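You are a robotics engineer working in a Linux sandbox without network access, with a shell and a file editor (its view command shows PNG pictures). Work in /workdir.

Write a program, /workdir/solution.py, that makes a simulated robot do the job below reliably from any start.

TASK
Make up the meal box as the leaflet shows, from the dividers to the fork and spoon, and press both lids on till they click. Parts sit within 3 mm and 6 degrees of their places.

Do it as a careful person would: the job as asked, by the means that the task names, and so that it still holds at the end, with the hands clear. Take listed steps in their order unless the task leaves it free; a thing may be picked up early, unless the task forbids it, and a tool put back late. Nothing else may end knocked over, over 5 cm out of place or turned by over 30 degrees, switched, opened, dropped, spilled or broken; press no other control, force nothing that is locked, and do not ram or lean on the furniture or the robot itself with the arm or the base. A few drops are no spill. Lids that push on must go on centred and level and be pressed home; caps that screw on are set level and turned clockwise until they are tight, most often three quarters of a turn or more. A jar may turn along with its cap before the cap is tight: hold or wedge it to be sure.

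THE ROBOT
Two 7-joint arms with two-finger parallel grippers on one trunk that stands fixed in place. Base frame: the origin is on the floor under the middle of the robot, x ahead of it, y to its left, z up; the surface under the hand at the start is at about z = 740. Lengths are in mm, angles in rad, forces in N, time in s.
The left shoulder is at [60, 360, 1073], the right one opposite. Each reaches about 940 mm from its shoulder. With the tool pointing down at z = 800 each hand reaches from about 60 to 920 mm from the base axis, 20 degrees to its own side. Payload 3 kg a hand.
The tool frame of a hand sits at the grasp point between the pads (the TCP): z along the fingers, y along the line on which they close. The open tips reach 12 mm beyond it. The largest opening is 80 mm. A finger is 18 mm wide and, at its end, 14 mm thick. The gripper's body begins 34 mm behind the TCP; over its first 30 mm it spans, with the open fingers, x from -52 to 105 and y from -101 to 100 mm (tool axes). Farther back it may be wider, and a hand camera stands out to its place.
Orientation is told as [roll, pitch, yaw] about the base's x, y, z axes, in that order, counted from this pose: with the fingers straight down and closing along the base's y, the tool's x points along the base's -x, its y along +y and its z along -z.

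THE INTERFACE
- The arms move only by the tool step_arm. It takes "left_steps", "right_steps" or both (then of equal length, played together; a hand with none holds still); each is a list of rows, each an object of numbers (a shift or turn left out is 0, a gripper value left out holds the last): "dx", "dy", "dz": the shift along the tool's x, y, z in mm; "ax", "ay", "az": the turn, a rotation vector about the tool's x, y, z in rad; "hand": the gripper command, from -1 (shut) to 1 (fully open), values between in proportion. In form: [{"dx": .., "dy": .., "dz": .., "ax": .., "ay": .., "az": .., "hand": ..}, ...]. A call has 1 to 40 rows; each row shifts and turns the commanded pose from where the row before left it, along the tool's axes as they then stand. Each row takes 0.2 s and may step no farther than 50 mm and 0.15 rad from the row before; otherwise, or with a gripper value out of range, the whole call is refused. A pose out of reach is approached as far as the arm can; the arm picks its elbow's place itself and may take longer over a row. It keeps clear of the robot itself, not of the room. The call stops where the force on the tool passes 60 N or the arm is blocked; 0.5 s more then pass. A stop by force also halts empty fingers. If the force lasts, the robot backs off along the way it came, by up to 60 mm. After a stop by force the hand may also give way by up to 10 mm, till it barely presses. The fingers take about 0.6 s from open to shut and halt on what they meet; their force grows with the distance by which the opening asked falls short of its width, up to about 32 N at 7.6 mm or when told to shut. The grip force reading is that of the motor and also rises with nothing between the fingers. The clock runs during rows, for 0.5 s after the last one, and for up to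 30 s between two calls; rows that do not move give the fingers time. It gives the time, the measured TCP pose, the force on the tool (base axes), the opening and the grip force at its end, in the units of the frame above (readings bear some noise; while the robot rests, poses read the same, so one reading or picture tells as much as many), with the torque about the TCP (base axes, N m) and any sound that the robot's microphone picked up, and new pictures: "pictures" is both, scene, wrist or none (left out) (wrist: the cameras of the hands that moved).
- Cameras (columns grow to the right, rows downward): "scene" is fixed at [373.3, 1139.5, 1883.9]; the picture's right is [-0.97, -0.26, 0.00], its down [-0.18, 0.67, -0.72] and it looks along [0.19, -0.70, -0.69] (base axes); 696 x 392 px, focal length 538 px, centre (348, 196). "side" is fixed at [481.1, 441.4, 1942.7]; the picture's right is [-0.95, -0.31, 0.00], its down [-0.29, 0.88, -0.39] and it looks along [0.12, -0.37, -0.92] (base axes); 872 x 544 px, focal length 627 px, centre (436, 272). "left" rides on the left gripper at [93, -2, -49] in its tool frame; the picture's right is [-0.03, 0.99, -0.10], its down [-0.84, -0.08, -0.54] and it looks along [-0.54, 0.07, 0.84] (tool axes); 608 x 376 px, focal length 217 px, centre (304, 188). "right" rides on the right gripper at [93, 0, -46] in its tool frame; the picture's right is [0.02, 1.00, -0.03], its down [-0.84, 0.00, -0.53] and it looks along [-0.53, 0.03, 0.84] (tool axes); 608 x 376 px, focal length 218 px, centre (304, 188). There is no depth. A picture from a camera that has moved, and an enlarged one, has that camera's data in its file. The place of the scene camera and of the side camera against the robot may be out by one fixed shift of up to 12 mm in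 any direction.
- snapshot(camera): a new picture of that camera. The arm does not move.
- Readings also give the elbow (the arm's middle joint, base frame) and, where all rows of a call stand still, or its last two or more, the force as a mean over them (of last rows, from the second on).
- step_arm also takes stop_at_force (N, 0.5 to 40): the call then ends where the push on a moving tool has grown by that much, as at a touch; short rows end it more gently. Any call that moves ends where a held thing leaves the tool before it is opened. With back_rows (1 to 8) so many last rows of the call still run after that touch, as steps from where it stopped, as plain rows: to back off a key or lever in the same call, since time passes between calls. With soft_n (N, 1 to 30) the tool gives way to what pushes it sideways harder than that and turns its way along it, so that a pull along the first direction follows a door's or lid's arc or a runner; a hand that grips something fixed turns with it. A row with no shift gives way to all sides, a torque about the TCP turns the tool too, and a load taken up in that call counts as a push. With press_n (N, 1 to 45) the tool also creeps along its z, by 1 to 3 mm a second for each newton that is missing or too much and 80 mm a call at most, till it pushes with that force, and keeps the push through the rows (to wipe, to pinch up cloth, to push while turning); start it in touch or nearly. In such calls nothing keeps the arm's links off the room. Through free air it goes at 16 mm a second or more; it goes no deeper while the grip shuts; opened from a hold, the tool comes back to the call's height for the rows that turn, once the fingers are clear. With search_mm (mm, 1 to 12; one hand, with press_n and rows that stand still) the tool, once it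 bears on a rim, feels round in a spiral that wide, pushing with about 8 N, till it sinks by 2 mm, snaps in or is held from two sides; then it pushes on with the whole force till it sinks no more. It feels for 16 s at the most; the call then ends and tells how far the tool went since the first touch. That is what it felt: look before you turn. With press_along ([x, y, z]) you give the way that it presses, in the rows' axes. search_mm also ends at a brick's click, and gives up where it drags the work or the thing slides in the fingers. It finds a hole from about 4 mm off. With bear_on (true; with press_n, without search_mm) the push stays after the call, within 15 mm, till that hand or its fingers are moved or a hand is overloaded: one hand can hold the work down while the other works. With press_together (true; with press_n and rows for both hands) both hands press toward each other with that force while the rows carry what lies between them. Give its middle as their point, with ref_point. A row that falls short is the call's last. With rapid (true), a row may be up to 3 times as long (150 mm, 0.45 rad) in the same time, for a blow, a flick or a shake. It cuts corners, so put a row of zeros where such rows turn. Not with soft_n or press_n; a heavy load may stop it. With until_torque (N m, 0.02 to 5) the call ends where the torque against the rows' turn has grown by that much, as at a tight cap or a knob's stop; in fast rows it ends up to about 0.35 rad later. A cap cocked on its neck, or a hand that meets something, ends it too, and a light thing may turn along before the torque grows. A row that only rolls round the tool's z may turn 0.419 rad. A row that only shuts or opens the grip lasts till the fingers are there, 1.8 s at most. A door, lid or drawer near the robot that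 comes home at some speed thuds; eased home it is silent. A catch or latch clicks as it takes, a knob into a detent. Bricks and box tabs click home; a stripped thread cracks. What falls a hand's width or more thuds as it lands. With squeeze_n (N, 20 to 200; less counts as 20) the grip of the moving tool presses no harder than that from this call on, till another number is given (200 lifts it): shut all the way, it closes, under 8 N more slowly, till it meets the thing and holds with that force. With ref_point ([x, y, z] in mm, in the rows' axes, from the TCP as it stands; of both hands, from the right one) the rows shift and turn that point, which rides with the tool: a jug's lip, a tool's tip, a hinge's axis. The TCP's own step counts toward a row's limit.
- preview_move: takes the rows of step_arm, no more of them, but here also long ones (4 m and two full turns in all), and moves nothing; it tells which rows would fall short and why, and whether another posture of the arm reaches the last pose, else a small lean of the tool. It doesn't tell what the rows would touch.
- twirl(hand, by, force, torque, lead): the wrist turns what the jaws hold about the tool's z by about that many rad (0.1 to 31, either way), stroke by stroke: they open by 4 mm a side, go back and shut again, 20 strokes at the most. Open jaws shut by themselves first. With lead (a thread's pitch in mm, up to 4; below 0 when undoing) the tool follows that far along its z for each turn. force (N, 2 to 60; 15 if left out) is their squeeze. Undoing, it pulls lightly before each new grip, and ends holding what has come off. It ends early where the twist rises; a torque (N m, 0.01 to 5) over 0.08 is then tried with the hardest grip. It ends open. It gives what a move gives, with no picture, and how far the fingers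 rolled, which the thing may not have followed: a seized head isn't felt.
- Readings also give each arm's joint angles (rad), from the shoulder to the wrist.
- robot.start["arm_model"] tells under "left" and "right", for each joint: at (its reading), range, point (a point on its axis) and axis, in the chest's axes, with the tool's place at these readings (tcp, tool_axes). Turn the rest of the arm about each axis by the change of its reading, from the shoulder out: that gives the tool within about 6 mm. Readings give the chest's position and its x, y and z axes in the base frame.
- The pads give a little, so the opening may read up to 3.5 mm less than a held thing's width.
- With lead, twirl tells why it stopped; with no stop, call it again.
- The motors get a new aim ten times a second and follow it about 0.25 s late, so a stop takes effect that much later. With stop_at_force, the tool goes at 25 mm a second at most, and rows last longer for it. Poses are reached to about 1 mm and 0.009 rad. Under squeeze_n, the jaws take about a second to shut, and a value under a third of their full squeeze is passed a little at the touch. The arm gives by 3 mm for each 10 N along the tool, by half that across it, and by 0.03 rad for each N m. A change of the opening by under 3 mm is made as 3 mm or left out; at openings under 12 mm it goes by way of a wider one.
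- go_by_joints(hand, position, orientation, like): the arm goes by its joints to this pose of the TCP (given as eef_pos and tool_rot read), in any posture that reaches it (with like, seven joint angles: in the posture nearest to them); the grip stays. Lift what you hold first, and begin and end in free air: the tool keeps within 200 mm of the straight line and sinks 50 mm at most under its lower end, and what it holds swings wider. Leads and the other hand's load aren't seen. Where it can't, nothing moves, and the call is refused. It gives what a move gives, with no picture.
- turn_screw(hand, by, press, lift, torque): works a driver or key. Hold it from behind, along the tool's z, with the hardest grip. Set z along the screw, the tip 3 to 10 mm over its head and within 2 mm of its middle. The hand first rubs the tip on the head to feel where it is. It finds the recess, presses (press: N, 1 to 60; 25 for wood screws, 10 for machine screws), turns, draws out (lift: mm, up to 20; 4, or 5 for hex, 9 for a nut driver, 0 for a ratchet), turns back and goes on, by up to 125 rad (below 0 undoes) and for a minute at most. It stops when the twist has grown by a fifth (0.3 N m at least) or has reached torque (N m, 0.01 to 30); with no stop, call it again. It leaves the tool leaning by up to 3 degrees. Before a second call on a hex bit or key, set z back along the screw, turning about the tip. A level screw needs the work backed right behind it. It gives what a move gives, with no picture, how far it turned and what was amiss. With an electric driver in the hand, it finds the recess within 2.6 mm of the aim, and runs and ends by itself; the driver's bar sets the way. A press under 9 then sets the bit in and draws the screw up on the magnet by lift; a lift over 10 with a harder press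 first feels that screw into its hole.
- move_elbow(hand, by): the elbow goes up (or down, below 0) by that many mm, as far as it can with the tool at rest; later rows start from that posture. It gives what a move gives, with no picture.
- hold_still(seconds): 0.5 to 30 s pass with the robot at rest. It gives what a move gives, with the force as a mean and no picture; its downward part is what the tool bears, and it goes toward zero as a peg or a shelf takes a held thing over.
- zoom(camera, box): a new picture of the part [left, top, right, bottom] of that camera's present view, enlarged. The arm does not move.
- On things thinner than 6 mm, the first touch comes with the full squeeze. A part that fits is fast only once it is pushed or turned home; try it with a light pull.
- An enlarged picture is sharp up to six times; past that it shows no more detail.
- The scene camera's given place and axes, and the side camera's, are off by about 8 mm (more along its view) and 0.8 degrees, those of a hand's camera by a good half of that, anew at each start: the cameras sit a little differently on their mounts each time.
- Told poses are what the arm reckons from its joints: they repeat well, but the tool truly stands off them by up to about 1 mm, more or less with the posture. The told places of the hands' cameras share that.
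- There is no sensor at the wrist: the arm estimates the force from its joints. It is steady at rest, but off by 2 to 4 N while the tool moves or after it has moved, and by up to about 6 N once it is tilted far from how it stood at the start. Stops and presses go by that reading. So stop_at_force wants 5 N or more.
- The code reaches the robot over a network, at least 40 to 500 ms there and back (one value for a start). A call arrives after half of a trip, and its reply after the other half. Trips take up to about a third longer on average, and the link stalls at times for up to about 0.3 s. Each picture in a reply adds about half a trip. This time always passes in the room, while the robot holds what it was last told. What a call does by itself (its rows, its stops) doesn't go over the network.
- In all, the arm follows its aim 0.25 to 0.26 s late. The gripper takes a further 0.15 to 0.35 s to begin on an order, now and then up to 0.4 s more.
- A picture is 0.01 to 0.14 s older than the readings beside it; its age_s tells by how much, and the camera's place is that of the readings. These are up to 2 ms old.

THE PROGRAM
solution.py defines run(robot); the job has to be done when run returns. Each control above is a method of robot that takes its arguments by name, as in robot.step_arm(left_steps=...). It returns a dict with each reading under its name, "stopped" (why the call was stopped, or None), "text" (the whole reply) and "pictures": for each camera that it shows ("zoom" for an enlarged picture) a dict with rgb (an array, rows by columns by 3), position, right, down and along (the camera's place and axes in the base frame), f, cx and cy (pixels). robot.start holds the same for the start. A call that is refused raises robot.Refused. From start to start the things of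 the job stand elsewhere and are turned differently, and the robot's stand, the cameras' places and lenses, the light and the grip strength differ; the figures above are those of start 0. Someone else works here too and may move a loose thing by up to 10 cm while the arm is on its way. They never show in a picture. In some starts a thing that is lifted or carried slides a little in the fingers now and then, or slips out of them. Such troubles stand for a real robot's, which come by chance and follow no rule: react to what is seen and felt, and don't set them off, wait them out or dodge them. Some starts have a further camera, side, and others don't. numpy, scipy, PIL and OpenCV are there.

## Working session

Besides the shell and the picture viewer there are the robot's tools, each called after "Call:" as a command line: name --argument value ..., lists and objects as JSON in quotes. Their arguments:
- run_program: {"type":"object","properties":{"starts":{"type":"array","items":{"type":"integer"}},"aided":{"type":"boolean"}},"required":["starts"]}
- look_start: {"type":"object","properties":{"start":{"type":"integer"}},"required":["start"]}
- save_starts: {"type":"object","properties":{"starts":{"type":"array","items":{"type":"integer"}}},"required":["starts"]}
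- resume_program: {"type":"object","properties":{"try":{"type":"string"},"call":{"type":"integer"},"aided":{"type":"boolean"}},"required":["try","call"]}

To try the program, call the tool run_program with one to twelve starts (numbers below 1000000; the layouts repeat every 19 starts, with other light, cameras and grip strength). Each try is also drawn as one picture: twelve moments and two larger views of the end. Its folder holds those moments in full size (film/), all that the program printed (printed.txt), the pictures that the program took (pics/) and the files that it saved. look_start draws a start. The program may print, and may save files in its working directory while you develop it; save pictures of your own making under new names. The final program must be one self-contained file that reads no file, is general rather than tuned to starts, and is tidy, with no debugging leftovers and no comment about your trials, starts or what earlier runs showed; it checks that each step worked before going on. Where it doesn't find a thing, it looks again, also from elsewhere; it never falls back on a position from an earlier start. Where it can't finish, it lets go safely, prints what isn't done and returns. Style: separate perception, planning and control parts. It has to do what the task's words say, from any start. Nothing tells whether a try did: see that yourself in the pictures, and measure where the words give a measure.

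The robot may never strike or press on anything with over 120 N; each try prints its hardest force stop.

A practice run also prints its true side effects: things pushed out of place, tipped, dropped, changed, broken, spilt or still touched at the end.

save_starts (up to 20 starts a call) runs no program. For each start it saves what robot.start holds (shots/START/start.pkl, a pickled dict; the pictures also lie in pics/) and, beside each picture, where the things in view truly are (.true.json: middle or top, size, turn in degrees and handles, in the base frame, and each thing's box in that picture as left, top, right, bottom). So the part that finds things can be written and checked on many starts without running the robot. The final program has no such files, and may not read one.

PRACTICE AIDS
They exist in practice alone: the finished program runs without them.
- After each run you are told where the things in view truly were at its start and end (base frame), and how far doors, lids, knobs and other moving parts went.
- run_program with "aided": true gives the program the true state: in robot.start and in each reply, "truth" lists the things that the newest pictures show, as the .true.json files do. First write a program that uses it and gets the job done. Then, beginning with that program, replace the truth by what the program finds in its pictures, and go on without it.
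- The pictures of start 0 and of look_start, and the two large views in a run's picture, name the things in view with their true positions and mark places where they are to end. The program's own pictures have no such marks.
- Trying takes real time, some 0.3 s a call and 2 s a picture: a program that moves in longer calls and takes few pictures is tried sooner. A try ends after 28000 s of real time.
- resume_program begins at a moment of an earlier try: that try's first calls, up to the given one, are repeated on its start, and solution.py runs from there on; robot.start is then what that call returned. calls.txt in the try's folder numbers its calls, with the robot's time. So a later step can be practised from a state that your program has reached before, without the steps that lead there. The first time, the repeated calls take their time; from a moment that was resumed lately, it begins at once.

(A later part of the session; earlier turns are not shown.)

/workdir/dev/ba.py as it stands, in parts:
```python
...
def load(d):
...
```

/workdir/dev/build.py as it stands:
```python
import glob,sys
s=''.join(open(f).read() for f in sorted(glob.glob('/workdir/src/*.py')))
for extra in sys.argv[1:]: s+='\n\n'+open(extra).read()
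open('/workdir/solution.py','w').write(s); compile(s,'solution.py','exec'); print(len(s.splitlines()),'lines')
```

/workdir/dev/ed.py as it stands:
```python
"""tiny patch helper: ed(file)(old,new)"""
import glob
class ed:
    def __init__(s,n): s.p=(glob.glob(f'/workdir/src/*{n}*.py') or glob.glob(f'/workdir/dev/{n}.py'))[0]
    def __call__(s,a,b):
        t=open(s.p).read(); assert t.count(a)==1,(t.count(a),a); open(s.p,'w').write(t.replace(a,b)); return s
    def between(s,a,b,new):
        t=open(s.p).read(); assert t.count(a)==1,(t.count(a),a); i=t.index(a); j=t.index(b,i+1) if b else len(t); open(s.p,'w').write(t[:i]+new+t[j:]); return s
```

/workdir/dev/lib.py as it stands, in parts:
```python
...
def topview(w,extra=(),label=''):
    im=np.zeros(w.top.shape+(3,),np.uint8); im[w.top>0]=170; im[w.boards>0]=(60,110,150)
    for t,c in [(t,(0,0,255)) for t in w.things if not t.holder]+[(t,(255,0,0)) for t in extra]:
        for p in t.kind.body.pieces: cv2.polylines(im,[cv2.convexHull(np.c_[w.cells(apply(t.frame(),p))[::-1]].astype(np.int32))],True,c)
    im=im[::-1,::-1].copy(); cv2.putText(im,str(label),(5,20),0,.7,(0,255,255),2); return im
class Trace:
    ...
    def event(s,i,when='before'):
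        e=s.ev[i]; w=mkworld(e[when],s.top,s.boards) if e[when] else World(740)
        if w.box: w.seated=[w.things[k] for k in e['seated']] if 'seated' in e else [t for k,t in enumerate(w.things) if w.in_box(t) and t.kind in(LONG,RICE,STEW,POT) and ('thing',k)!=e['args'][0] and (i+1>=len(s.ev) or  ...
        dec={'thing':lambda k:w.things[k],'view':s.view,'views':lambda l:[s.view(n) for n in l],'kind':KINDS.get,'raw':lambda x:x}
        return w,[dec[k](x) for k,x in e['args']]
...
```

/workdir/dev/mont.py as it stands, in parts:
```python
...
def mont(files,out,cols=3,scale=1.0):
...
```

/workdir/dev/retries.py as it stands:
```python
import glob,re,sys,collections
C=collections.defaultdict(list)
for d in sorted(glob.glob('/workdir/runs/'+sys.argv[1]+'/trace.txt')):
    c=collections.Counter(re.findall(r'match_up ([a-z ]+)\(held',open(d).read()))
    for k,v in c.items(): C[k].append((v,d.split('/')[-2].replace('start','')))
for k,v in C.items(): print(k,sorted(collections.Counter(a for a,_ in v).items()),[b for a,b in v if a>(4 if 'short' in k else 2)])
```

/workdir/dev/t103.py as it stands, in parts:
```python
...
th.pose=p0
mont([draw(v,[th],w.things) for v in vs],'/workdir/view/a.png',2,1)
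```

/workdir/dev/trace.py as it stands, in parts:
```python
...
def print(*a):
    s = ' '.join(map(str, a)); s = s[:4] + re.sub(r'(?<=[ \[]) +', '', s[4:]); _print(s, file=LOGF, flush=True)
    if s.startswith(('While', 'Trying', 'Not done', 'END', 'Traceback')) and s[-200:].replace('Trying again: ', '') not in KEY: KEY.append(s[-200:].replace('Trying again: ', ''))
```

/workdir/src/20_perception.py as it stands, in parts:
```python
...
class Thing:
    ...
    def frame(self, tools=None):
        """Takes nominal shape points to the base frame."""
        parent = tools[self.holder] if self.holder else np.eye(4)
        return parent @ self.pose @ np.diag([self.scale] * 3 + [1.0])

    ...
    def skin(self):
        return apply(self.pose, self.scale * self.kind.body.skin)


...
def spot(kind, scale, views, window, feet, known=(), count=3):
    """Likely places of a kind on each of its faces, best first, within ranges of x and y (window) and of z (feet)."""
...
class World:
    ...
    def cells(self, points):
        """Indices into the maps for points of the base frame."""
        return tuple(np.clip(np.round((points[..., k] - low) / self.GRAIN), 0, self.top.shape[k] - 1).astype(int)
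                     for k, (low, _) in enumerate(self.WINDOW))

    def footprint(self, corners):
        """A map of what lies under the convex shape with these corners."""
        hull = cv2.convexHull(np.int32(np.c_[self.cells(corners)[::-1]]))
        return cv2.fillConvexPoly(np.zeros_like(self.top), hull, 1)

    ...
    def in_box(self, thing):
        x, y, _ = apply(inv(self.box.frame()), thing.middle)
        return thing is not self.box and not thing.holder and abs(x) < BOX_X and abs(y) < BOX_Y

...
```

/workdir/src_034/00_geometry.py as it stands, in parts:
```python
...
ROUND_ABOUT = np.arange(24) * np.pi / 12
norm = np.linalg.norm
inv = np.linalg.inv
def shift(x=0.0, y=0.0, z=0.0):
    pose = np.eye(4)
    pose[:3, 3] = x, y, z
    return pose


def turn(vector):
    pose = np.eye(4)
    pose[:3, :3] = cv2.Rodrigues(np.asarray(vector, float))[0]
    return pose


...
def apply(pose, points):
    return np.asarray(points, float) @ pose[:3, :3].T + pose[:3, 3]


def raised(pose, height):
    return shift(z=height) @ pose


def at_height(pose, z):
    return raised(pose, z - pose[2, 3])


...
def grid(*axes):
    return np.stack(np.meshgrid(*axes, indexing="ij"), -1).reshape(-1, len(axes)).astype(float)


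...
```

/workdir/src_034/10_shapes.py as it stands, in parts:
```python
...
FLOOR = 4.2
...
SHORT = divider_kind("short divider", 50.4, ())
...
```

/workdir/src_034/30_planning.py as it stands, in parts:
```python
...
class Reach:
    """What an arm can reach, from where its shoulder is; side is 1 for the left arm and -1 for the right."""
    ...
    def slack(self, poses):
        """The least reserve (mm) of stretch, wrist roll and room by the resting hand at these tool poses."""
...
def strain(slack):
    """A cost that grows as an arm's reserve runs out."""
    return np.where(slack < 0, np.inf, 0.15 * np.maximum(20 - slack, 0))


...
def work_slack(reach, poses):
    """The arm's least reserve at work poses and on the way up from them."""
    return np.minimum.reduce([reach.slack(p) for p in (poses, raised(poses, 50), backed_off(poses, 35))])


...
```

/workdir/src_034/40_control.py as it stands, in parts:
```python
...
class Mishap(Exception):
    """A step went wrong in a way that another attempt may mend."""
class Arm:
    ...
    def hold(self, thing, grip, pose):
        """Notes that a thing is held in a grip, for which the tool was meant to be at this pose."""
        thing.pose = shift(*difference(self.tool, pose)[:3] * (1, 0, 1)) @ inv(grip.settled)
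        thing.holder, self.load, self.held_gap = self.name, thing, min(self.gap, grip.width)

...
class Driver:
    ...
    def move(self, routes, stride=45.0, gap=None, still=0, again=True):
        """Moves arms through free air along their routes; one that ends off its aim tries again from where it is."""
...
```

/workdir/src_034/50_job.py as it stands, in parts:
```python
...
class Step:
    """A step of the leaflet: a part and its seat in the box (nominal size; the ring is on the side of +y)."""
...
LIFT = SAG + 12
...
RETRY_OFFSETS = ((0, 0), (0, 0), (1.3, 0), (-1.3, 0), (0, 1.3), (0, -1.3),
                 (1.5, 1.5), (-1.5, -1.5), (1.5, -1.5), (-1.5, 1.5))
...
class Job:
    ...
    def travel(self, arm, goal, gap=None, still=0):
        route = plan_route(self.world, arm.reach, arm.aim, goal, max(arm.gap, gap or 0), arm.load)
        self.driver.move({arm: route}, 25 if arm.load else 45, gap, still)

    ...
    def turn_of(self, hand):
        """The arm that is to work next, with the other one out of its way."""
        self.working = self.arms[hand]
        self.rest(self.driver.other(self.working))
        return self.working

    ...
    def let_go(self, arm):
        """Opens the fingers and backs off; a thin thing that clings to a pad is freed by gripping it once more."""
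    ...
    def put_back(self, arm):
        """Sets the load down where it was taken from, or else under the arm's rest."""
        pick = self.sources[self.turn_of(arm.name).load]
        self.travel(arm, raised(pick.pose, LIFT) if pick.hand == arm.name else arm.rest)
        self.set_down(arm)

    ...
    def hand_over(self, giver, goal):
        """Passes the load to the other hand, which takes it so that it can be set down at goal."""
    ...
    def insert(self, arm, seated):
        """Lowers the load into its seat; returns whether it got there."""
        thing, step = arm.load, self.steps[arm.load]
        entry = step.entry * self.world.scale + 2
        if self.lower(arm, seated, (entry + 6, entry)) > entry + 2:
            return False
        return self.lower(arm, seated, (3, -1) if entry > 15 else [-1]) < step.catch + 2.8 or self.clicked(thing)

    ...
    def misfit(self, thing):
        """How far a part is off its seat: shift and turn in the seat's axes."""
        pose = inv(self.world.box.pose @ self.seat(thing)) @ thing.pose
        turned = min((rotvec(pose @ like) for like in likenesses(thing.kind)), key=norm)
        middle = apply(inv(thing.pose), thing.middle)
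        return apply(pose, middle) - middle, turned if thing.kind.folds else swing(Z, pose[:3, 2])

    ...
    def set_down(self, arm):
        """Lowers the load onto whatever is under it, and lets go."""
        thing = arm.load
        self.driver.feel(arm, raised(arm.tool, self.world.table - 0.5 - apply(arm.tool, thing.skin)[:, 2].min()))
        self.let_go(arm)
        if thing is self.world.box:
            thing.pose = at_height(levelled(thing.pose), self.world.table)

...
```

```bash
cd /workdir && sed -n '/^def picks/,/^def plan_viewpoints/p' src/30_planning.py; sed -n '/    def cells/,/    def track_box/p' src/20_perception.py
```

```text
def picks(world, reaches, thing, spread=8.0):
    """The best ways to take hold of a thing where it lies, for each hand."""
    choice = grips(thing.kind, thing.scale)
    ribs = apply(thing.frame(), grid((-RIB_X, RIB_X), (-5, 5), [0]))
    if thing.kind is LONG and world.ground(ribs).min() > world.table:
        choice = choice + rib_grips(thing.scale)
    poses = thing.pose @ np.array([grip.tool for grip in choice])
    give = 1.5 + max(0.0, world.ground(thing.skin).min() - thing.skin[:, 2].min())      # the tips may touch the ground

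    def room_at(pose, gap):
        return clearance(world, apply(raised(pose, give), hand_skin(round(gap))), [thing], ground_weight=3)

    found = []
    for hand, reach in reaches.items():
        costs = np.array([grip.cost for grip in choice]) + strain(work_slack(reach, poses))
        costs[~from_above(poses)] = np.inf
        best = HOPELESS
        for index in np.argsort(costs, kind="stable")[:600]:
            if costs[index] > best + spread:
                break
            grip, pose = choice[index], poses[index]
            options = []
            for play, extra in ((12, 0), (6, 2)):
                opening = round(min(80, grip.width + play + 40 * grip.roll))
                room = min(room_at(pose, opening), room_at(backed_off(pose, 15), opening),
                           room_at(pose, grip.width) + 1)
                options.append((costs[index] + extra + crowding(room), room, opening))
                if room > 2:
                    break
            cost, room, opening = min(options)
            snags = snagging(world, pose, opening)
            if room > -1.5 and snags < 40:
                found.append(Pick(hand, grip, pose, opening, cost + snags))
                best = min(best, cost + snags)
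    return found


def placing(world, reach, thing, hold, width, goal):
    """The cheapest way to set a thing, with the tool at hold in its frame, down at goal: cost and the thing's pose."""
    options = [(np.inf, goal)]
    for like in likenesses(thing.kind):
        pose = goal @ like @ hold
        cost = float(strain(work_slack(reach, pose)))
        if cost < min(cost for cost, _ in options) + 1 and from_above(pose):
            cost += crowding(clearance(world, apply(pose, hand_skin(round(width))), [thing]))
            options.append((cost + 0.2 * abs(reach.split(pose)[3]), goal @ like))
    return min(options, key=lambda option: option[0])


def hands_apart(change, gap, opening):
    """How near the hands come as one moves in to this change from the other's tool, and the other draws back."""
    poses = change, backed_off(change, 25), shift(z=25) @ change
    skin = np.vstack([apply(pose, hand_skin(round(opening))[::2]) for pose in poses])
    return min(part.kind.body.distance(apply(inv(part.pose), skin), 15) for part in hand_things(None, gap))


def plan_meeting(world, giver, taker, change):
    """Cost and pose for the giving tool, high between the arms, with the taking tool at this change from it."""
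    wrist_to_wrist = apply(change, -WRIST * Z) + WRIST * Z
    facing = turn(swing(wrist_to_wrist / norm(wrist_to_wrist), taker.side * Y))
    place = at_height(shift(*((giver.shoulder + taker.shoulder) / 2 + 450 * X)), world.table + 270)
    poses = np.array([place @ turn(Y * angle) @ facing for angle in ROUND_ABOUT])
    costs = sum(strain(reach.slack(tools) - 90) + 4 * (1 - tools[:, :3, 2] @ (0.3, 0, -0.95))
                + 0.5 * (1 + tools[:, 0, 0]) for reach, tools in ((giver, poses), (taker, poses @ change)))
    return costs.min(), poses[costs.argmin()]


def plan_hand_over(world, giver, taker, thing, hold, width, goal):
    """How to pass on a thing bound for goal, with the tool at hold in its frame: cost, new grip, giver's pose."""
    best = HOPELESS, None, None
    for grip in grips(thing.kind, thing.scale):
        if grip.roll > 0.01 or not from_above(grip.tool) or grip.cost > best[0]:
            continue
        change = inv(hold) @ grip.tool
        room = hands_apart(change, width + 12, min(80, grip.width + 16))
        if room > 6:
            cost, pose = plan_meeting(world, giver, taker, change)
            cost += grip.cost + 15 - room
            if cost < best[0]:
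                passing_back = np.inf if from_above(hold) else HOPELESS / 2
                cost += min(placing(world, taker, thing, grip.tool, grip.width, goal)[0], passing_back)
                best = min(best, (cost, grip, pose), key=lambda option: option[0])
    return best


def plan_transfer(world, reaches, thing, goal):
    """The best pick from which the thing can be set down at goal, by the same hand if possible; or None."""
    options = sorted(picks(world, reaches, thing), key=lambda pick: pick.cost)
    best, best_cost, known = None, 1.5 * HOPELESS, {}
    for pick in options:
        if pick.cost > best_cost:
            break
        hold = pick.grip.settled
        key = pick.hand, tuple(hold[2].round(2) if not thing.kind.folds else hold.round(2).ravel())
        if key not in known:
            known[key] = placing(world, reaches[pick.hand], thing, hold, pick.grip.width, goal)[0]
        cost = pick.cost + known[key] + 0.2 * abs(reaches[pick.hand].split(pick.pose)[3])
        if cost < best_cost and known[key] < HOPELESS:
            best, best_cost = pick, cost
    if best or thing.kind not in DIVIDERS + CUTLERY:
        return best
    for pick in options[:16]:
        giver, taker = sorted(reaches.values(), key=lambda reach: reach is not reaches[pick.hand])
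        cost, grip, _ = plan_hand_over(world, giver, taker, thing, pick.grip.settled, pick.grip.width, goal)
        if grip and pick.cost + cost < best_cost:
            best, best_cost = pick, pick.cost + cost
    return best


def plan_drag(world, reaches, thing, limit):
    """The least shift along its surface after which a flat thing can be picked up within a cost limit; or None.

    On a board, which is mapped only near the thing, no more than the first stage of that shift is given.
    """
    best, best_cost, before = None, limit, thing.pose
    stage = 35 if world.ground(thing.middle) > world.table else np.inf
    across = levelled(before)[:3, 1]
    skin = thing.skin + 3 * Z - 0.2 * np.outer((thing.skin - thing.middle) @ across, across)    # it may graze things

    def hindrance(points):
        """The shares of the points in the ground and off the table, and how far they reach into other things."""
        return np.array([np.mean(points[:, 2] < world.ground(points)), np.mean(world.top[world.cells(points)] == 0),
                         -clearance(world, points, [thing], ground_weight=0)])

    for distance, heading in itertools.product((15, 25, 50, 75, 110), ROUND_ABOUT):
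        way = distance * apply(turn(Z * (heading + bearing(before[:3, 0]))), X)
        growths = (hindrance(skin + share * way) - hindrance(skin) for share in np.linspace(1, 8 / distance, 6))
        if distance / 10 < best_cost and all(growth.max() < 0.01 for growth in growths):
            thing.pose = shift(*way) @ before
            cost = distance / 10 + min((pick.cost for pick in picks(world, reaches, thing, 0)), default=np.inf)
            thing.pose = before
            if cost < best_cost:
                best, best_cost = shift(*way * min(1, stage / distance)), cost
    return best


def plan_station(world, reaches, seats):
    """Where the box should stand so that each part (a key of seats) can be brought to its seat in it."""
    box = world.box
    free = world.top & (1 - world.boards)
    for thing in world.things:
        if thing is not box and not world.in_box(thing):
            free &= 1 - world.footprint(apply(thing.frame(), thing.kind.body.corners))
    space = world.GRAIN * cv2.distanceTransform(free, cv2.DIST_L2, 5)
    rim = world.scale * np.vstack([border(BOX_X, BOX_Y, 0, 9), oblong(BOX_X, BOX_Y, 6, 0)])
    moves = grid(np.arange(-260, 61, 10), np.arange(-160, 161, 10), [0])
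    stations, costs = [box.pose[None]], [[0.0]]
    for angle in np.arange(-18, 18) * np.pi / 18:
        pose = box.pose @ turn(Z * angle)
        room = space[world.cells(apply(pose, rim) + moves[:, None])].min(1)
        fits = room > 8
        stations.append(np.array([shift(*move) @ pose for move in moves[fits]]).reshape(-1, 4, 4))
        costs.append(2 + 0.3 * abs(angle) + 0.004 * norm(moves[fits], axis=1) + 0.25 * np.maximum(30 - room[fits], 0))
    stations, costs = np.concatenate(stations), np.concatenate(costs)

    def effort(thing, seat):
        least = np.full(len(stations), 100.0)
        options = sorted(picks(world, reaches, thing), key=lambda pick: pick.cost)
        firsts = {pick.hand: pick for pick in reversed(options)}.values()
        plain = [grip for grip in grips(thing.kind, thing.scale) if from_above(grip.tool)][:24]
        likes = likenesses(thing.kind) if thing.kind.folds else [np.eye(4)]
        if not thing.kind.folds:
            options = [replace(pick, grip=grip) for pick in firsts for grip in plain if abs(grip.tool[0, 0]) > 0.99]
        elif options and not from_above(options[0].grip.tool):
            options = [replace(pick, hand=hand, grip=grip)
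                       for grip in plain for pick in firsts for hand in reaches if hand != pick.hand]
        for pick, like in itertools.product(options[:40], likes):
            slack = work_slack(reaches[pick.hand], stations @ (seat @ like @ pick.grip.settled))
            least = np.minimum(least, pick.cost + strain(slack - 4))
        return least

    costs[1:] += effort(box, np.eye(4))[1:]
    for thing, seat in seats.items():
        costs += effort(thing, seat)
    return stations[costs.argmin()]


# ---- Routes and viewpoints -----------------------------------------------------------

SAG = 16.0      # how far a load may slide down in the fingers unnoticed


def plan_route(world, reach, start, goal, gap, load=None):
    """Tool poses from start to goal that keep hand and load clear of the things, as low and direct as may be."""
    skin = hand_skin(round(gap))[::3]
    if load:
        skin = np.vstack([skin, load.skin, load.skin - SAG * start[2, :3]])
    wanted = min([10.0] + [clearance(world, apply(pose, skin)) - 0.5 for pose in (start, goal)])
    reserve = min(0.0, reach.slack(start), reach.slack(goal)) - 1
    a, b = reach.split(start), reach.split(goal)
    inward = (a + b) / 2
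    inward[:2] += 0.2 * (reach.shoulder - inward[:3])[:2]
    detours = [], [np.r_[a[:3], b[3:]]], [np.r_[b[:3], a[3:]]], [np.r_[inward[:3], a[3:]], np.r_[inward[:3], b[3:]]]
    best, best_room = None, -np.inf
    for rise in (0, 20, 50, 100):
        for vias in detours:
            stops = [start] + [at_height(tool_pose(*v[:6]), max(a[2], b[2]) + rise) for v in [a] + vias + [b]] + [goal]
            for legs in ([start, goal], stops) if not rise and not vias else [stops]:
                poses = [p for here, there in zip(legs, legs[1:]) for p in reach.line(here, there, 15)]
                room = min(0.0, reach.slack(np.array(poses)).min() - reserve) * 10
                room += min(clearance(world, apply(pose, skin)) for pose in poses)
                if room >= wanted:
                    return legs[1:]
                if room > best_room:
                    best, best_room = legs[1:], room
    return best


def sight_share(world, eye, thing):
    """The share of a lying thing's upper half that nothing hides from the eye."""
    points = thing.skin[thing.skin[:, 2] >= thing.middle[2]][::7]
    hidden = np.zeros(len(points), bool)
    for other in world.things:
        near = norm(other.middle - thing.middle) < other.radius + thing.radius + 50
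        if near and other is not thing and not other.holder:
            to_other = inv(other.frame())
            hidden |= (other.kind.opaque or other.kind.body).hides(apply(to_other, eye), apply(to_other, points), -1.0)
    return 1 - hidden.mean()


def plan_viewpoints(world, reach, mount, thing, yaw):
    def cells(self, points):
        """Indices into the maps for points of the base frame."""
        return tuple(np.clip(np.round((points[..., k] - low) / self.GRAIN), 0, self.top.shape[k] - 1).astype(int)
                     for k, (low, _) in enumerate(self.WINDOW))

    def footprint(self, corners):
        """A map of what lies under the convex shape with these corners."""
        hull = cv2.convexHull(np.int32(np.c_[self.cells(corners)[::-1]]))
        return cv2.fillConvexPoly(np.zeros_like(self.top), hull, 1)

    def ground(self, points):
        cells = self.cells(points)
        return self.table + np.maximum(BOARD_Z * self.boards[cells], BLOCK_Z * self.blocks[cells])

    def resting_poses(self, thing):
        """How a thing would lie where it is or next to there: on each face, at each height that the ground may have."""
        heights = [FLOOR * self.scale] if self.in_box(thing) else [0, BOARD_Z]
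        middle = apply(inv(thing.pose), thing.middle)
        poses = [at_height(levelled(thing.pose), self.table + height) @ face
                 for face in thing.kind.faces for height in heights]
        places = [thing.middle + aside * levelled(thing.pose)[:3, 1] for aside in (0, 12, -12)]
        return [shift(*(place - apply(pose, middle))[:2]) @ pose for place in places for pose in poses]

    def in_box(self, thing):
        x, y, _ = apply(inv(self.box.frame()), thing.middle)
        return thing is not self.box and not thing.holder and abs(x) < BOX_X and abs(y) < BOX_Y

    def move_box(self, pose, contents=None):
        """Gives the box a new pose; what is in it goes along."""
        change = pose @ inv(self.box.pose)
        for thing in [*(filter(self.in_box, self.things) if contents is None else contents), self.box]:
            thing.pose = change @ thing.pose

    def track_box(self, views):
```

```bash
cd /workdir/dev && python3 retries.py '03[1-35]*' | cut -c1-200 | tail -40; cat reg0.txt reg1.txt
```

```text
long divider [(1, 44), (2, 2), (7, 1)] ['031_51']
short divider [(2, 44), (3, 1), (4, 1), (41, 1)] ['035_103']
rice tub [(1, 45)] []
stew tub [(1, 44), (2, 1)] []
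sauce pot [(1, 33), (2, 12)] []
pot lid [(1, 41), (2, 3), (3, 1)] ['035_106']
fork [(1, 44), (2, 1)] []
spoon [(1, 45)] []
box lid [(1, 43), (2, 1), (5, 1)] ['032_69']
/031_start19 30 measure short divider True 3.8 mm 0.0 deg [-3.9 -0.   0.  -0.   0.   0. ]
/031_start19 37 measure short divider True 2.7 mm 0.0 deg [ 2.7 -0.  -0.  -0.  -0.   0. ]
/031_start52 23 measure long divider True 1.7 mm 1.3 deg [-0.8  0.9  1.2  0.7 -1.   0.5]
/031_start52 35 clings short divider
/031_start59 77 measure spoon False 0.0 mm 0.0 deg [ 0.  0.  0. -0. -0.  0.]
/032_start69 96 measure_load box lid True 10.8 mm 18.4 deg [ 15.9  -0.4  -6.9  -0.4 -18.4   0. ]
/032_start72 16 clings box
/032_start72 17 clings box
/032_start72 18 clings box
/032_start77 36 clings short divider
/032_start77 39 measure short divider True 5.4 mm 0.1 deg [ 5.4 -0.   0.  -0.   0.  -0. ]
/033_start82 31 measure short divider True 1.6 mm 0.0 deg [-1.6  0.  -0.   0.   0.  -0. ]
/033_start82 38 measure short divider True 2.1 mm 0.0 deg [ 2.1 -0.  -0.  -0.   0.   0. ]
/033_start84 31 measure short divider True 1.6 mm 0.0 deg [-1.6  0.  -0.   0.   0.   0. ]
/033_start86 38 measure short divider True 1.6 mm 0.0 deg [-1.6 -0.   0.  -0.  -0.   0. ]
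035_start103 31 measure short divider True 1.2 mm 0.0 deg [ 1.2 -0.  -0.   0.   0.   0. ]
035_start103 34 measure_load short divider True 26.6 mm 1.2 deg [26.9  0.   0.7  0.  -1.2 -0. ]
/035_start94 31 measure short divider True 2.0 mm 0.0 deg [ 2. -0.  0. -0. -0. -0.]
/035_start99 38 measure short divider True 2.3 mm 0.0 deg [-2.3 -0.   0.   0.   0.   0. ]
/031_start61 31 measure short divider True 6.4 mm 0.0 deg [ 6.4 -0.   0.  -0.   0.  -0. ]
/032_start76 30 measure short divider True 0.9 mm 0.0 deg [-0.9 -0.   0.  -0.  -0.  -0. ]
/032_start79 32 measure short divider True 3.2 mm 0.2 deg [ 3.2 -0.1 -0.  -0.2 -0.  -0. ]
/032_start81 16 clings box
/032_start81 68 measure pot lid False 0.0 mm 0.0 deg [-0.  0. -0.  0.  0. -0.]
033_start116 81 measure spoon False 0.0 mm 0.0 deg [-0. -0.  0. -0.  0. -0.]
/033_start87 29 measure short divider True 8.0 mm 88.8 deg [ 0.1  6.4  5.9 88.8  0.  -0. ]
/033_start87 47 measure short divider False 0.0 mm 0.0 deg [-0.  0.  0. -0. -0. -0.]
/033_start87 61 measure rice tub False 0.0 mm 0.0 deg [-0.  0.  0. -0.  0. -0.]
/033_start89 31 measure short divider True 2.4 mm 0.0 deg [ 2.4  0.  -0.   0.  -0.  -0. ]
/033_start91 29 clings short divider
/033_start91 30 clings short divider
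035_start102 16 clings box
```

```bash
cd /workdir/runs && grep -h "MISFIT short\|MISFIT long" 03[1-35]_*/trace.txt | awk '{gsub(/[\[\]]/,""); if ($4>2.5||$4<-2.5||$5>1.2||$5<-1.2||$6>1.2) print}' | head -30; grep -h "MISFIT short" 032_start77/trace.txt 031_start61/trace.txt; grep -A14 "put left" 035_start106/trace.txt | grep -A12 "measure_load pot lid" | cut -c1-200 | head -30
```

```text
MISFIT short divider -3.3 -0.6 0.4 -0.1 0.1 0. 
MISFIT short divider 4.4 0.1 -0.9 -0.5 -0.2 -0.1
MISFIT short divider -0.1 -0.3 1.3 -0.3 0. 0. 
MISFIT short divider -3. 0.3 -0.3 0.3 0.2 0.1
MISFIT short divider 3.8 0. -0.6 -0.3 -0.2 0.2
MISFIT short divider -2.6 0.2 0.8 0.2 -0.3 0.1
MISFIT short divider -2.6 -0.3 0.2 0.1 -0.2 0.3
MISFIT short divider 2.6 0. -0.1 0.2 0.2 -0.1
MISFIT short divider -2.7 -0.3 0.3 -0.2 -0. 0.1
MISFIT short divider -2.6 0. 0.6 0.1 0. 0.4
MISFIT short divider [-2.4 -0.1 -0.5] [-0.5 -0.3 -0.5]
MISFIT short divider [3.8 0. -0.6] [-0.3 -0.2 0.2]
MISFIT short divider [4.4 0.1 -0.9] [-0.5 -0.2 -0.1]
MISFIT short divider [-1.7 -0.2 -0.4] [-0.3 -0.2 -0.4]
  E59 measure_load pot lid(held) -> True d[-0.4 0.1 0.1 0.4 0.1 -0.1] | pot l:78/9,95/19,100/34,100/88
  E60 match_up pot lid(held) sauce pot[666.5 -91. 751. ] -> d[0.5 -0.1 -0.3 -0.1 -0.4 0.1] d[-0. 0. -0. -0. -0. 0.] | pot l:89/9,91/22,100/35,100/88 box:99/165,100/34,100/159,100/69
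   #269 l stop_8 z793.0 F[0 -1 2] g48.1 
   #270 l stop_8 z786.3 F[-1 1 1] g48.1 
   lowered to 9.4 [0.4 -0.3 -9.4 -0.1 -0.3 0.1]
   #271 l stop_8 z781.6 F[-1 1 2] g48.1 touch 
   lowered to 4.7 [-1.2 -0.8 -4.7 0.2 -0. 0.1]
  E61 measure_load pot lid(held) -> True d[-0.6 0.1 0.4 0.2 1.4 0. ] | pot l:100/13,100/26,97/35,100/86
  E62 match_up pot lid(held) sauce pot[666.4 -91.1 751. ] -> d[0.4 -0.1 -0.3 -0. -0.3 0.1] d[0. -0. 0. -0. 0. 0.] | pot l:100/13,100/27,100/35,100/86 box:99/165,100/32,100/164,100/72
   #280 l stop_8 z791.9 F[0 0 1] g48.1 
   #281 l stop_8 z786.3 F[-1 1 1] g48.1 
   lowered to 9.6 [-0.5 -0.3 -9.6 -0.5 0.1 0.1]
   #282 l stop_8 z780.8 F[0 0 0] g48.1 touch 
   lowered to 4.1 [-0.7 -0.3 -4.1 0. 0.1 0.1]
```

```bash
cd /workdir/dev && cat > e1.py <<'E'
from ed import ed
e=ed('planning')
e('''def plan_station(world, reaches, seats):
    """Where the box should stand so that each part (a key of seats) can be brought to its seat in it."""
    box = world.box
    free = world.top & (1 - world.boards)
    for thing in world.things:
        if thing is not box and not world.in_box(thing):
            free &= 1 - world.footprint(apply(thing.frame(), thing.kind.body.corners))
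    space = world.GRAIN * cv2.distanceTransform(free, cv2.DIST_L2, 5)
''','''def free_space(world, things):
    """A map of how far each spot of the bare table is from its edge, from the boards and from these things."""
    free = world.top & (1 - world.boards)
    for thing in things:
        free &= 1 - world.footprint(apply(thing.frame(), thing.kind.body.corners))
    return world.GRAIN * cv2.distanceTransform(free, cv2.DIST_L2, 5)


def plan_lay_by(world, reach, load):
    """The tool pose that stands a load upright on a free spot of the table."""
    spots = grid(np.arange(400, 900, 25), np.arange(-600, 601, 25), [world.table])
    tools = np.array([shift(*spot) @ turn(Z * yaw) for yaw in ROUND_ABOUT[::3] for spot in spots]) @ inv(load.pose)
    skins = tools[:, None, :3, 3] + load.skin[::5] @ tools[:, :3, :3].transpose(0, 2, 1)
    room = free_space(world, [thing for thing in world.things if not thing.holder])[world.cells(skins)].min(1)
    return tools[np.argmin(strain(work_slack(reach, tools)) - 0.1 * np.minimum(room, 110))]


def plan_station(world, reaches, seats):
    """Where the box should stand so that each part (a key of seats) can be brought to its seat in it."""
    box = world.box
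    space = free_space(world, [thing for thing in world.things if thing is not box and not world.in_box(thing)])
''')
e=ed('job')
e('''margins=(5, 2.5)),
         Step(SHORT, (-29.5, 35.75, FLOOR), np.pi / 2, margins=(5, 2.5)),
         Step(SHORT, (29.5, 35.75, FLOOR), np.pi / 2, margins=(5, 2.5)),''','''margins=(12, 2.5)),
         Step(SHORT, (-29.5, 35.75, FLOOR), np.pi / 2, margins=(12, 2.5)),
         Step(SHORT, (29.5, 35.75, FLOOR), np.pi / 2, margins=(12, 2.5)),''')
e('''RETRY_OFFSETS = ((0, 0), (0, 0), (1.3, 0), (-1.3, 0), (0, 1.3), (0, -1.3),
                 (1.5, 1.5), (-1.5, -1.5), (1.5, -1.5), (-1.5, 1.5))''','''RETRY_OFFSETS = ((0, 0), (0, 0), (1.3, 0), (-1.3, 0), (0, 1.3), (0, -1.3),
                 (1.5, 1.5), (-1.5, -1.5), (1.5, -1.5), (-1.5, 1.5))''')
e.between('    def put_back(self, arm):','    def hand_over(','''    def put_back(self, arm):
        """Sets the load down where this arm took it from, or else on a free spot."""
        pick = self.sources[self.turn_of(arm.name).load]
        self.travel(arm, raised(pick.pose if pick else plan_lay_by(self.world, arm.reach, arm.load), LIFT), still=2)
        self.set_down(arm)

    def give_up_load(self, arm, reason="could not be made out in the fingers"):
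        """Puts back a load that may not lie in the fingers as it is thought to, and has it searched for."""
        thing, self.misses = arm.load, 0
        self.put_back(arm)
        thing.lost = True
        raise Mishap(f"the {thing.kind.name} {reason}")

''')
e('''            taker.hold(thing, grip, pose)
            giver.load = None''','''            taker.hold(thing, grip, pose)
            giver.load = self.sources[thing] = None''')
e("shift(*RETRY_OFFSETS[self.misses % len(RETRY_OFFSETS)])","shift(*RETRY_OFFSETS[self.misses])")
e('''            if self.insert(arm, seated):
                self.let_go(arm)
                self.misses = 0
                return
            self.misses += 1
            self.driver.move({arm: [at_height(arm.aim, seated[2, 3] + hover)]}, 8, still=2)
''','''            if self.insert(arm, seated):
                self.let_go(arm)
                return
            self.driver.move({arm: [at_height(arm.aim, seated[2, 3] + hover)]}, 8, still=2)
            self.misses += 1
            if self.misses == len(RETRY_OFFSETS):
                self.give_up_load(arm, "has to be taken anew")
''')
e("self.touches[thing] = self.driver.clicks = 0","self.touches[thing] = self.driver.clicks = self.misses = 0")
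e('''    def in_place(self, thing):
        """Whether a part is seen well within its margins, or just within them after several corrections."""
        (x, y, z), turned = self.misfit(thing)
        along, across = self.steps[thing].margins
''','''    def off_centre(self, thing):
        """How far a part is seen to lie beside its seat, as a share of its margins."""
        return norm(self.misfit(thing)[0][:2] / self.steps[thing].margins)

    def in_place(self, thing):
        """Whether a part is seen well within its margins, or just within them after several corrections."""
        (_, _, z), turned = self.misfit(thing)
''')
e("return np.hypot(x / along, y / across) < lenience and","return self.off_centre(thing) < lenience and")
e('''        (x, y, z), _ = self.misfit(thing)
        fast =''','''        z, centred = self.misfit(thing)[0][2], self.off_centre(thing) < 1
        fast =''')
e("if catch and np.hypot(x, y) < 4 and z","if catch and centred and z")
e("and np.hypot(x, y) < 2.5 and z < 5","and centred and z < 5")
E
python3 e1.py; awk 'length>120' ../src/*.py; sed -n '/^def strain/,/^class Pick/p' ../src/30_planning.py; grep -n "^ROUND_ABOUT" ../src/*.py
cat > t104.py <<'E'
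from lib import *
ims=[]
for d in sorted(glob.glob('/workdir/runs/035_*')):
    t=Trace(d); i=next(i for i,e in enumerate(t.ev) if e['name']=='match_up'); w,x=t.event(i,'after'); th=x[0]
    ex=[]
    for s in (1,-1):
        r=Reach(np.array([60,360*s,1073.]),s); t0=time.time(); T=plan_lay_by(w,r,th); print(d[-4:],T[:3,3],round(float(r.slack(T))),round(time.time()-t0,1),end=' | ')
        ex.append(replace(th,pose=T@th.pose,holder=None))
    print(); ims.append(topview(w,ex,d[-3:]))
mont(ims,'/workdir/view/a.png',4,.6)
E
python3 t104.py
```

```text
def strain(slack):
    """A cost that grows as an arm's reserve runs out."""
    return np.where(slack < 0, np.inf, 0.15 * np.maximum(20 - slack, 0))


def crowding(room):
    return 0.7 * max(6 - room, 0) + 3 * max(1.5 - room, 0)


def work_slack(reach, poses):
    """The arm's least reserve at work poses and on the way up from them."""
    return np.minimum.reduce([reach.slack(p) for p in (poses, raised(poses, 50), backed_off(poses, 35))])


@dataclass(eq=False)
class Pick:
../src/00_geometry.py:24:ROUND_ABOUT = np.arange(24) * np.pi / 12
t100 [751.17 474.93 772.35] 167 0.2 | t100 [ 822.85 -227.25  772.35] 85 0.1 | 
t101 [700.67 250.05 760.75] 141 0.1 | t101 [ 800.44 -549.5   760.75] 28 0.1 | 
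t102 [699.85 500.01 765.93] 186 0.1 | t102 [ 799.85 -599.99  765.93] 64 0.1 | 
t103 [699.5  599.62 762.42] 77 0.1 | t103 [ 750.62 -600.09  762.42] 61 0.1 | 
t104 [767.65 560.19 769.1 ] 109 0.1 | t104 [ 859.33 -219.92  769.1 ] 60 0.1 | 
t105 [526.13 600.   770.47] 239 0.1 | t105 [ 825.   -473.87  770.47] 21 0.1 | 
t106 [728.45 496.62 755.28] 124 0.1 | t106 [ 828.38 -246.55  755.28] 38 0.1 | 
rt94 [800.29 599.63 772.43] 16 0.1 | rt94 [ 699.94 -600.47  772.43] 70 0.1 | 
rt95 [792.7  559.05 762.4 ] 105 0.1 | rt95 [ 729.23 -583.56  762.4 ] 108 0.1 | 
rt96 [675.35 599.95 769.47] 134 0.1 | rt96 [ 724.95 -600.35  769.47] 69 0.1 | 
rt98 [825.05 249.05 767.92] 20 0.1 | rt98 [ 825.05 -475.95  767.92] 24 0.1 | 
rt99 [624.52 599.91 766.3 ] 179 0.1 | rt99 [ 774.59 -599.73  766.3 ] 41 0.1 | 
```

View /workdir/view/a.png

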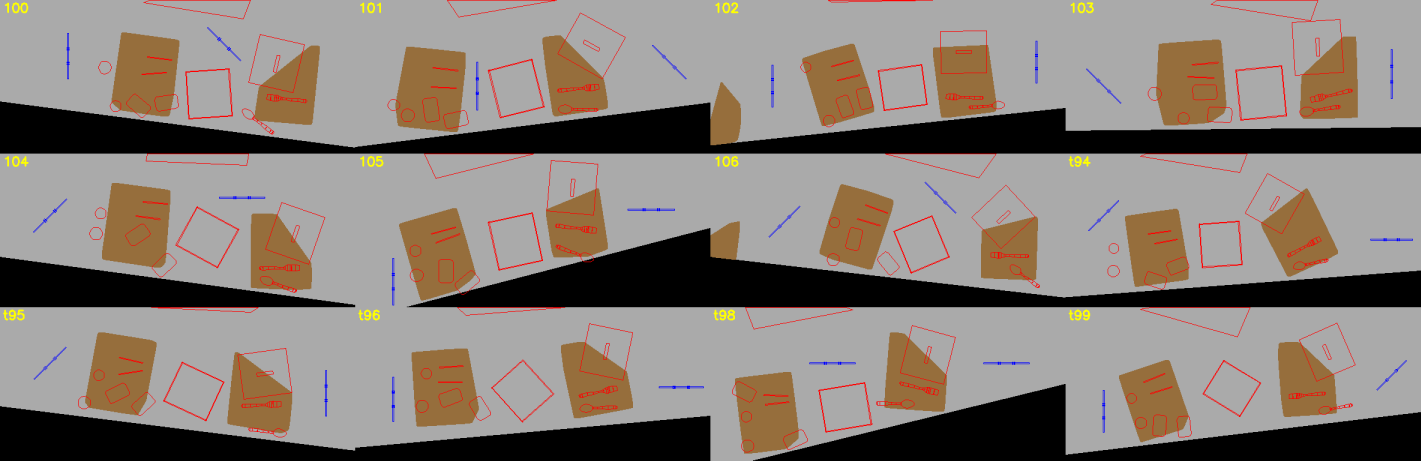

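```bash
cd /workdir/dev && cat > e1.py <<'E'
from ed import ed
e=ed('planning')
e('on a free spot of the table."""\n    spots','on a free spot of the table, near the box if may be."""\n    spots')
e('''    return tools[np.argmin(strain(work_slack(reach, tools)) - 0.1 * np.minimum(room, 110))]''','''    distance = norm(tools[:, :3, 3] - world.box.middle, axis=1)
    return tools[np.argmin(strain(work_slack(reach, tools)) - 0.3 * np.minimum(room, 30) + 0.01 * distance)]''')
E
python3 e1.py; python3 t104.py >/dev/null; cat reg0.txt reg1.txt | grep -v "short divider True\|clings"
```

```text
/031_start52 23 measure long divider True 1.7 mm 1.3 deg [-0.8  0.9  1.2  0.7 -1.   0.5]
/031_start59 77 measure spoon False 0.0 mm 0.0 deg [ 0.  0.  0. -0. -0.  0.]
/032_start69 96 measure_load box lid True 10.8 mm 18.4 deg [ 15.9  -0.4  -6.9  -0.4 -18.4   0. ]
done 956
/032_start81 68 measure pot lid False 0.0 mm 0.0 deg [-0.  0. -0.  0.  0. -0.]
033_start116 81 measure spoon False 0.0 mm 0.0 deg [-0. -0.  0. -0.  0. -0.]
/033_start87 47 measure short divider False 0.0 mm 0.0 deg [-0.  0.  0. -0. -0. -0.]
/033_start87 61 measure rice tub False 0.0 mm 0.0 deg [-0.  0.  0. -0.  0. -0.]
done 925
```

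View /workdir/view/a.png

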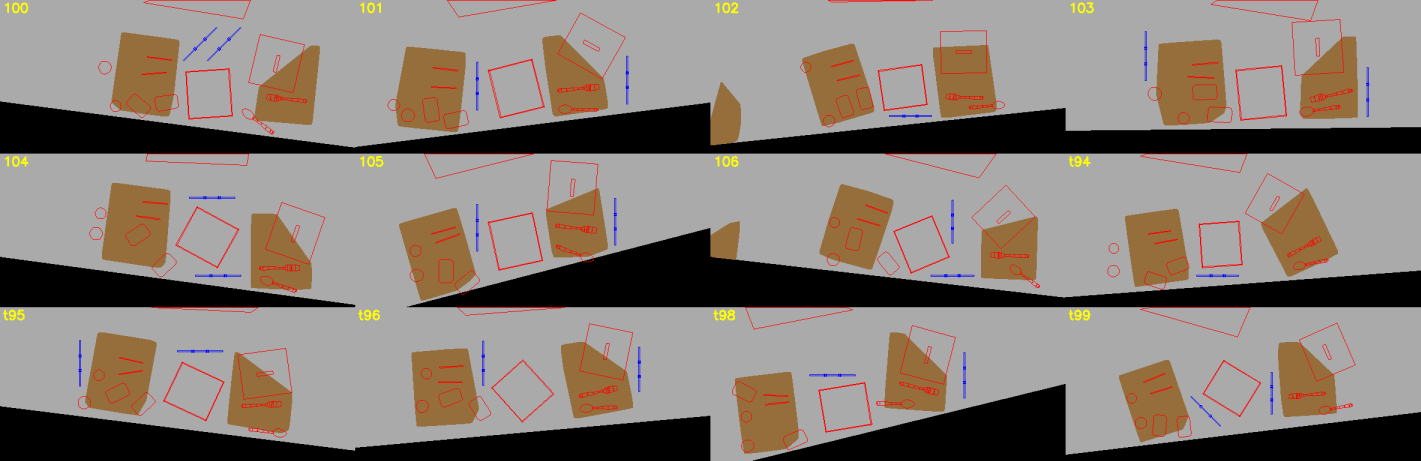

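```bash
cd /workdir && awk 'length>120' src/*.py; python3 dev/build.py dev/trace.py
```

```text
2505 lines
```

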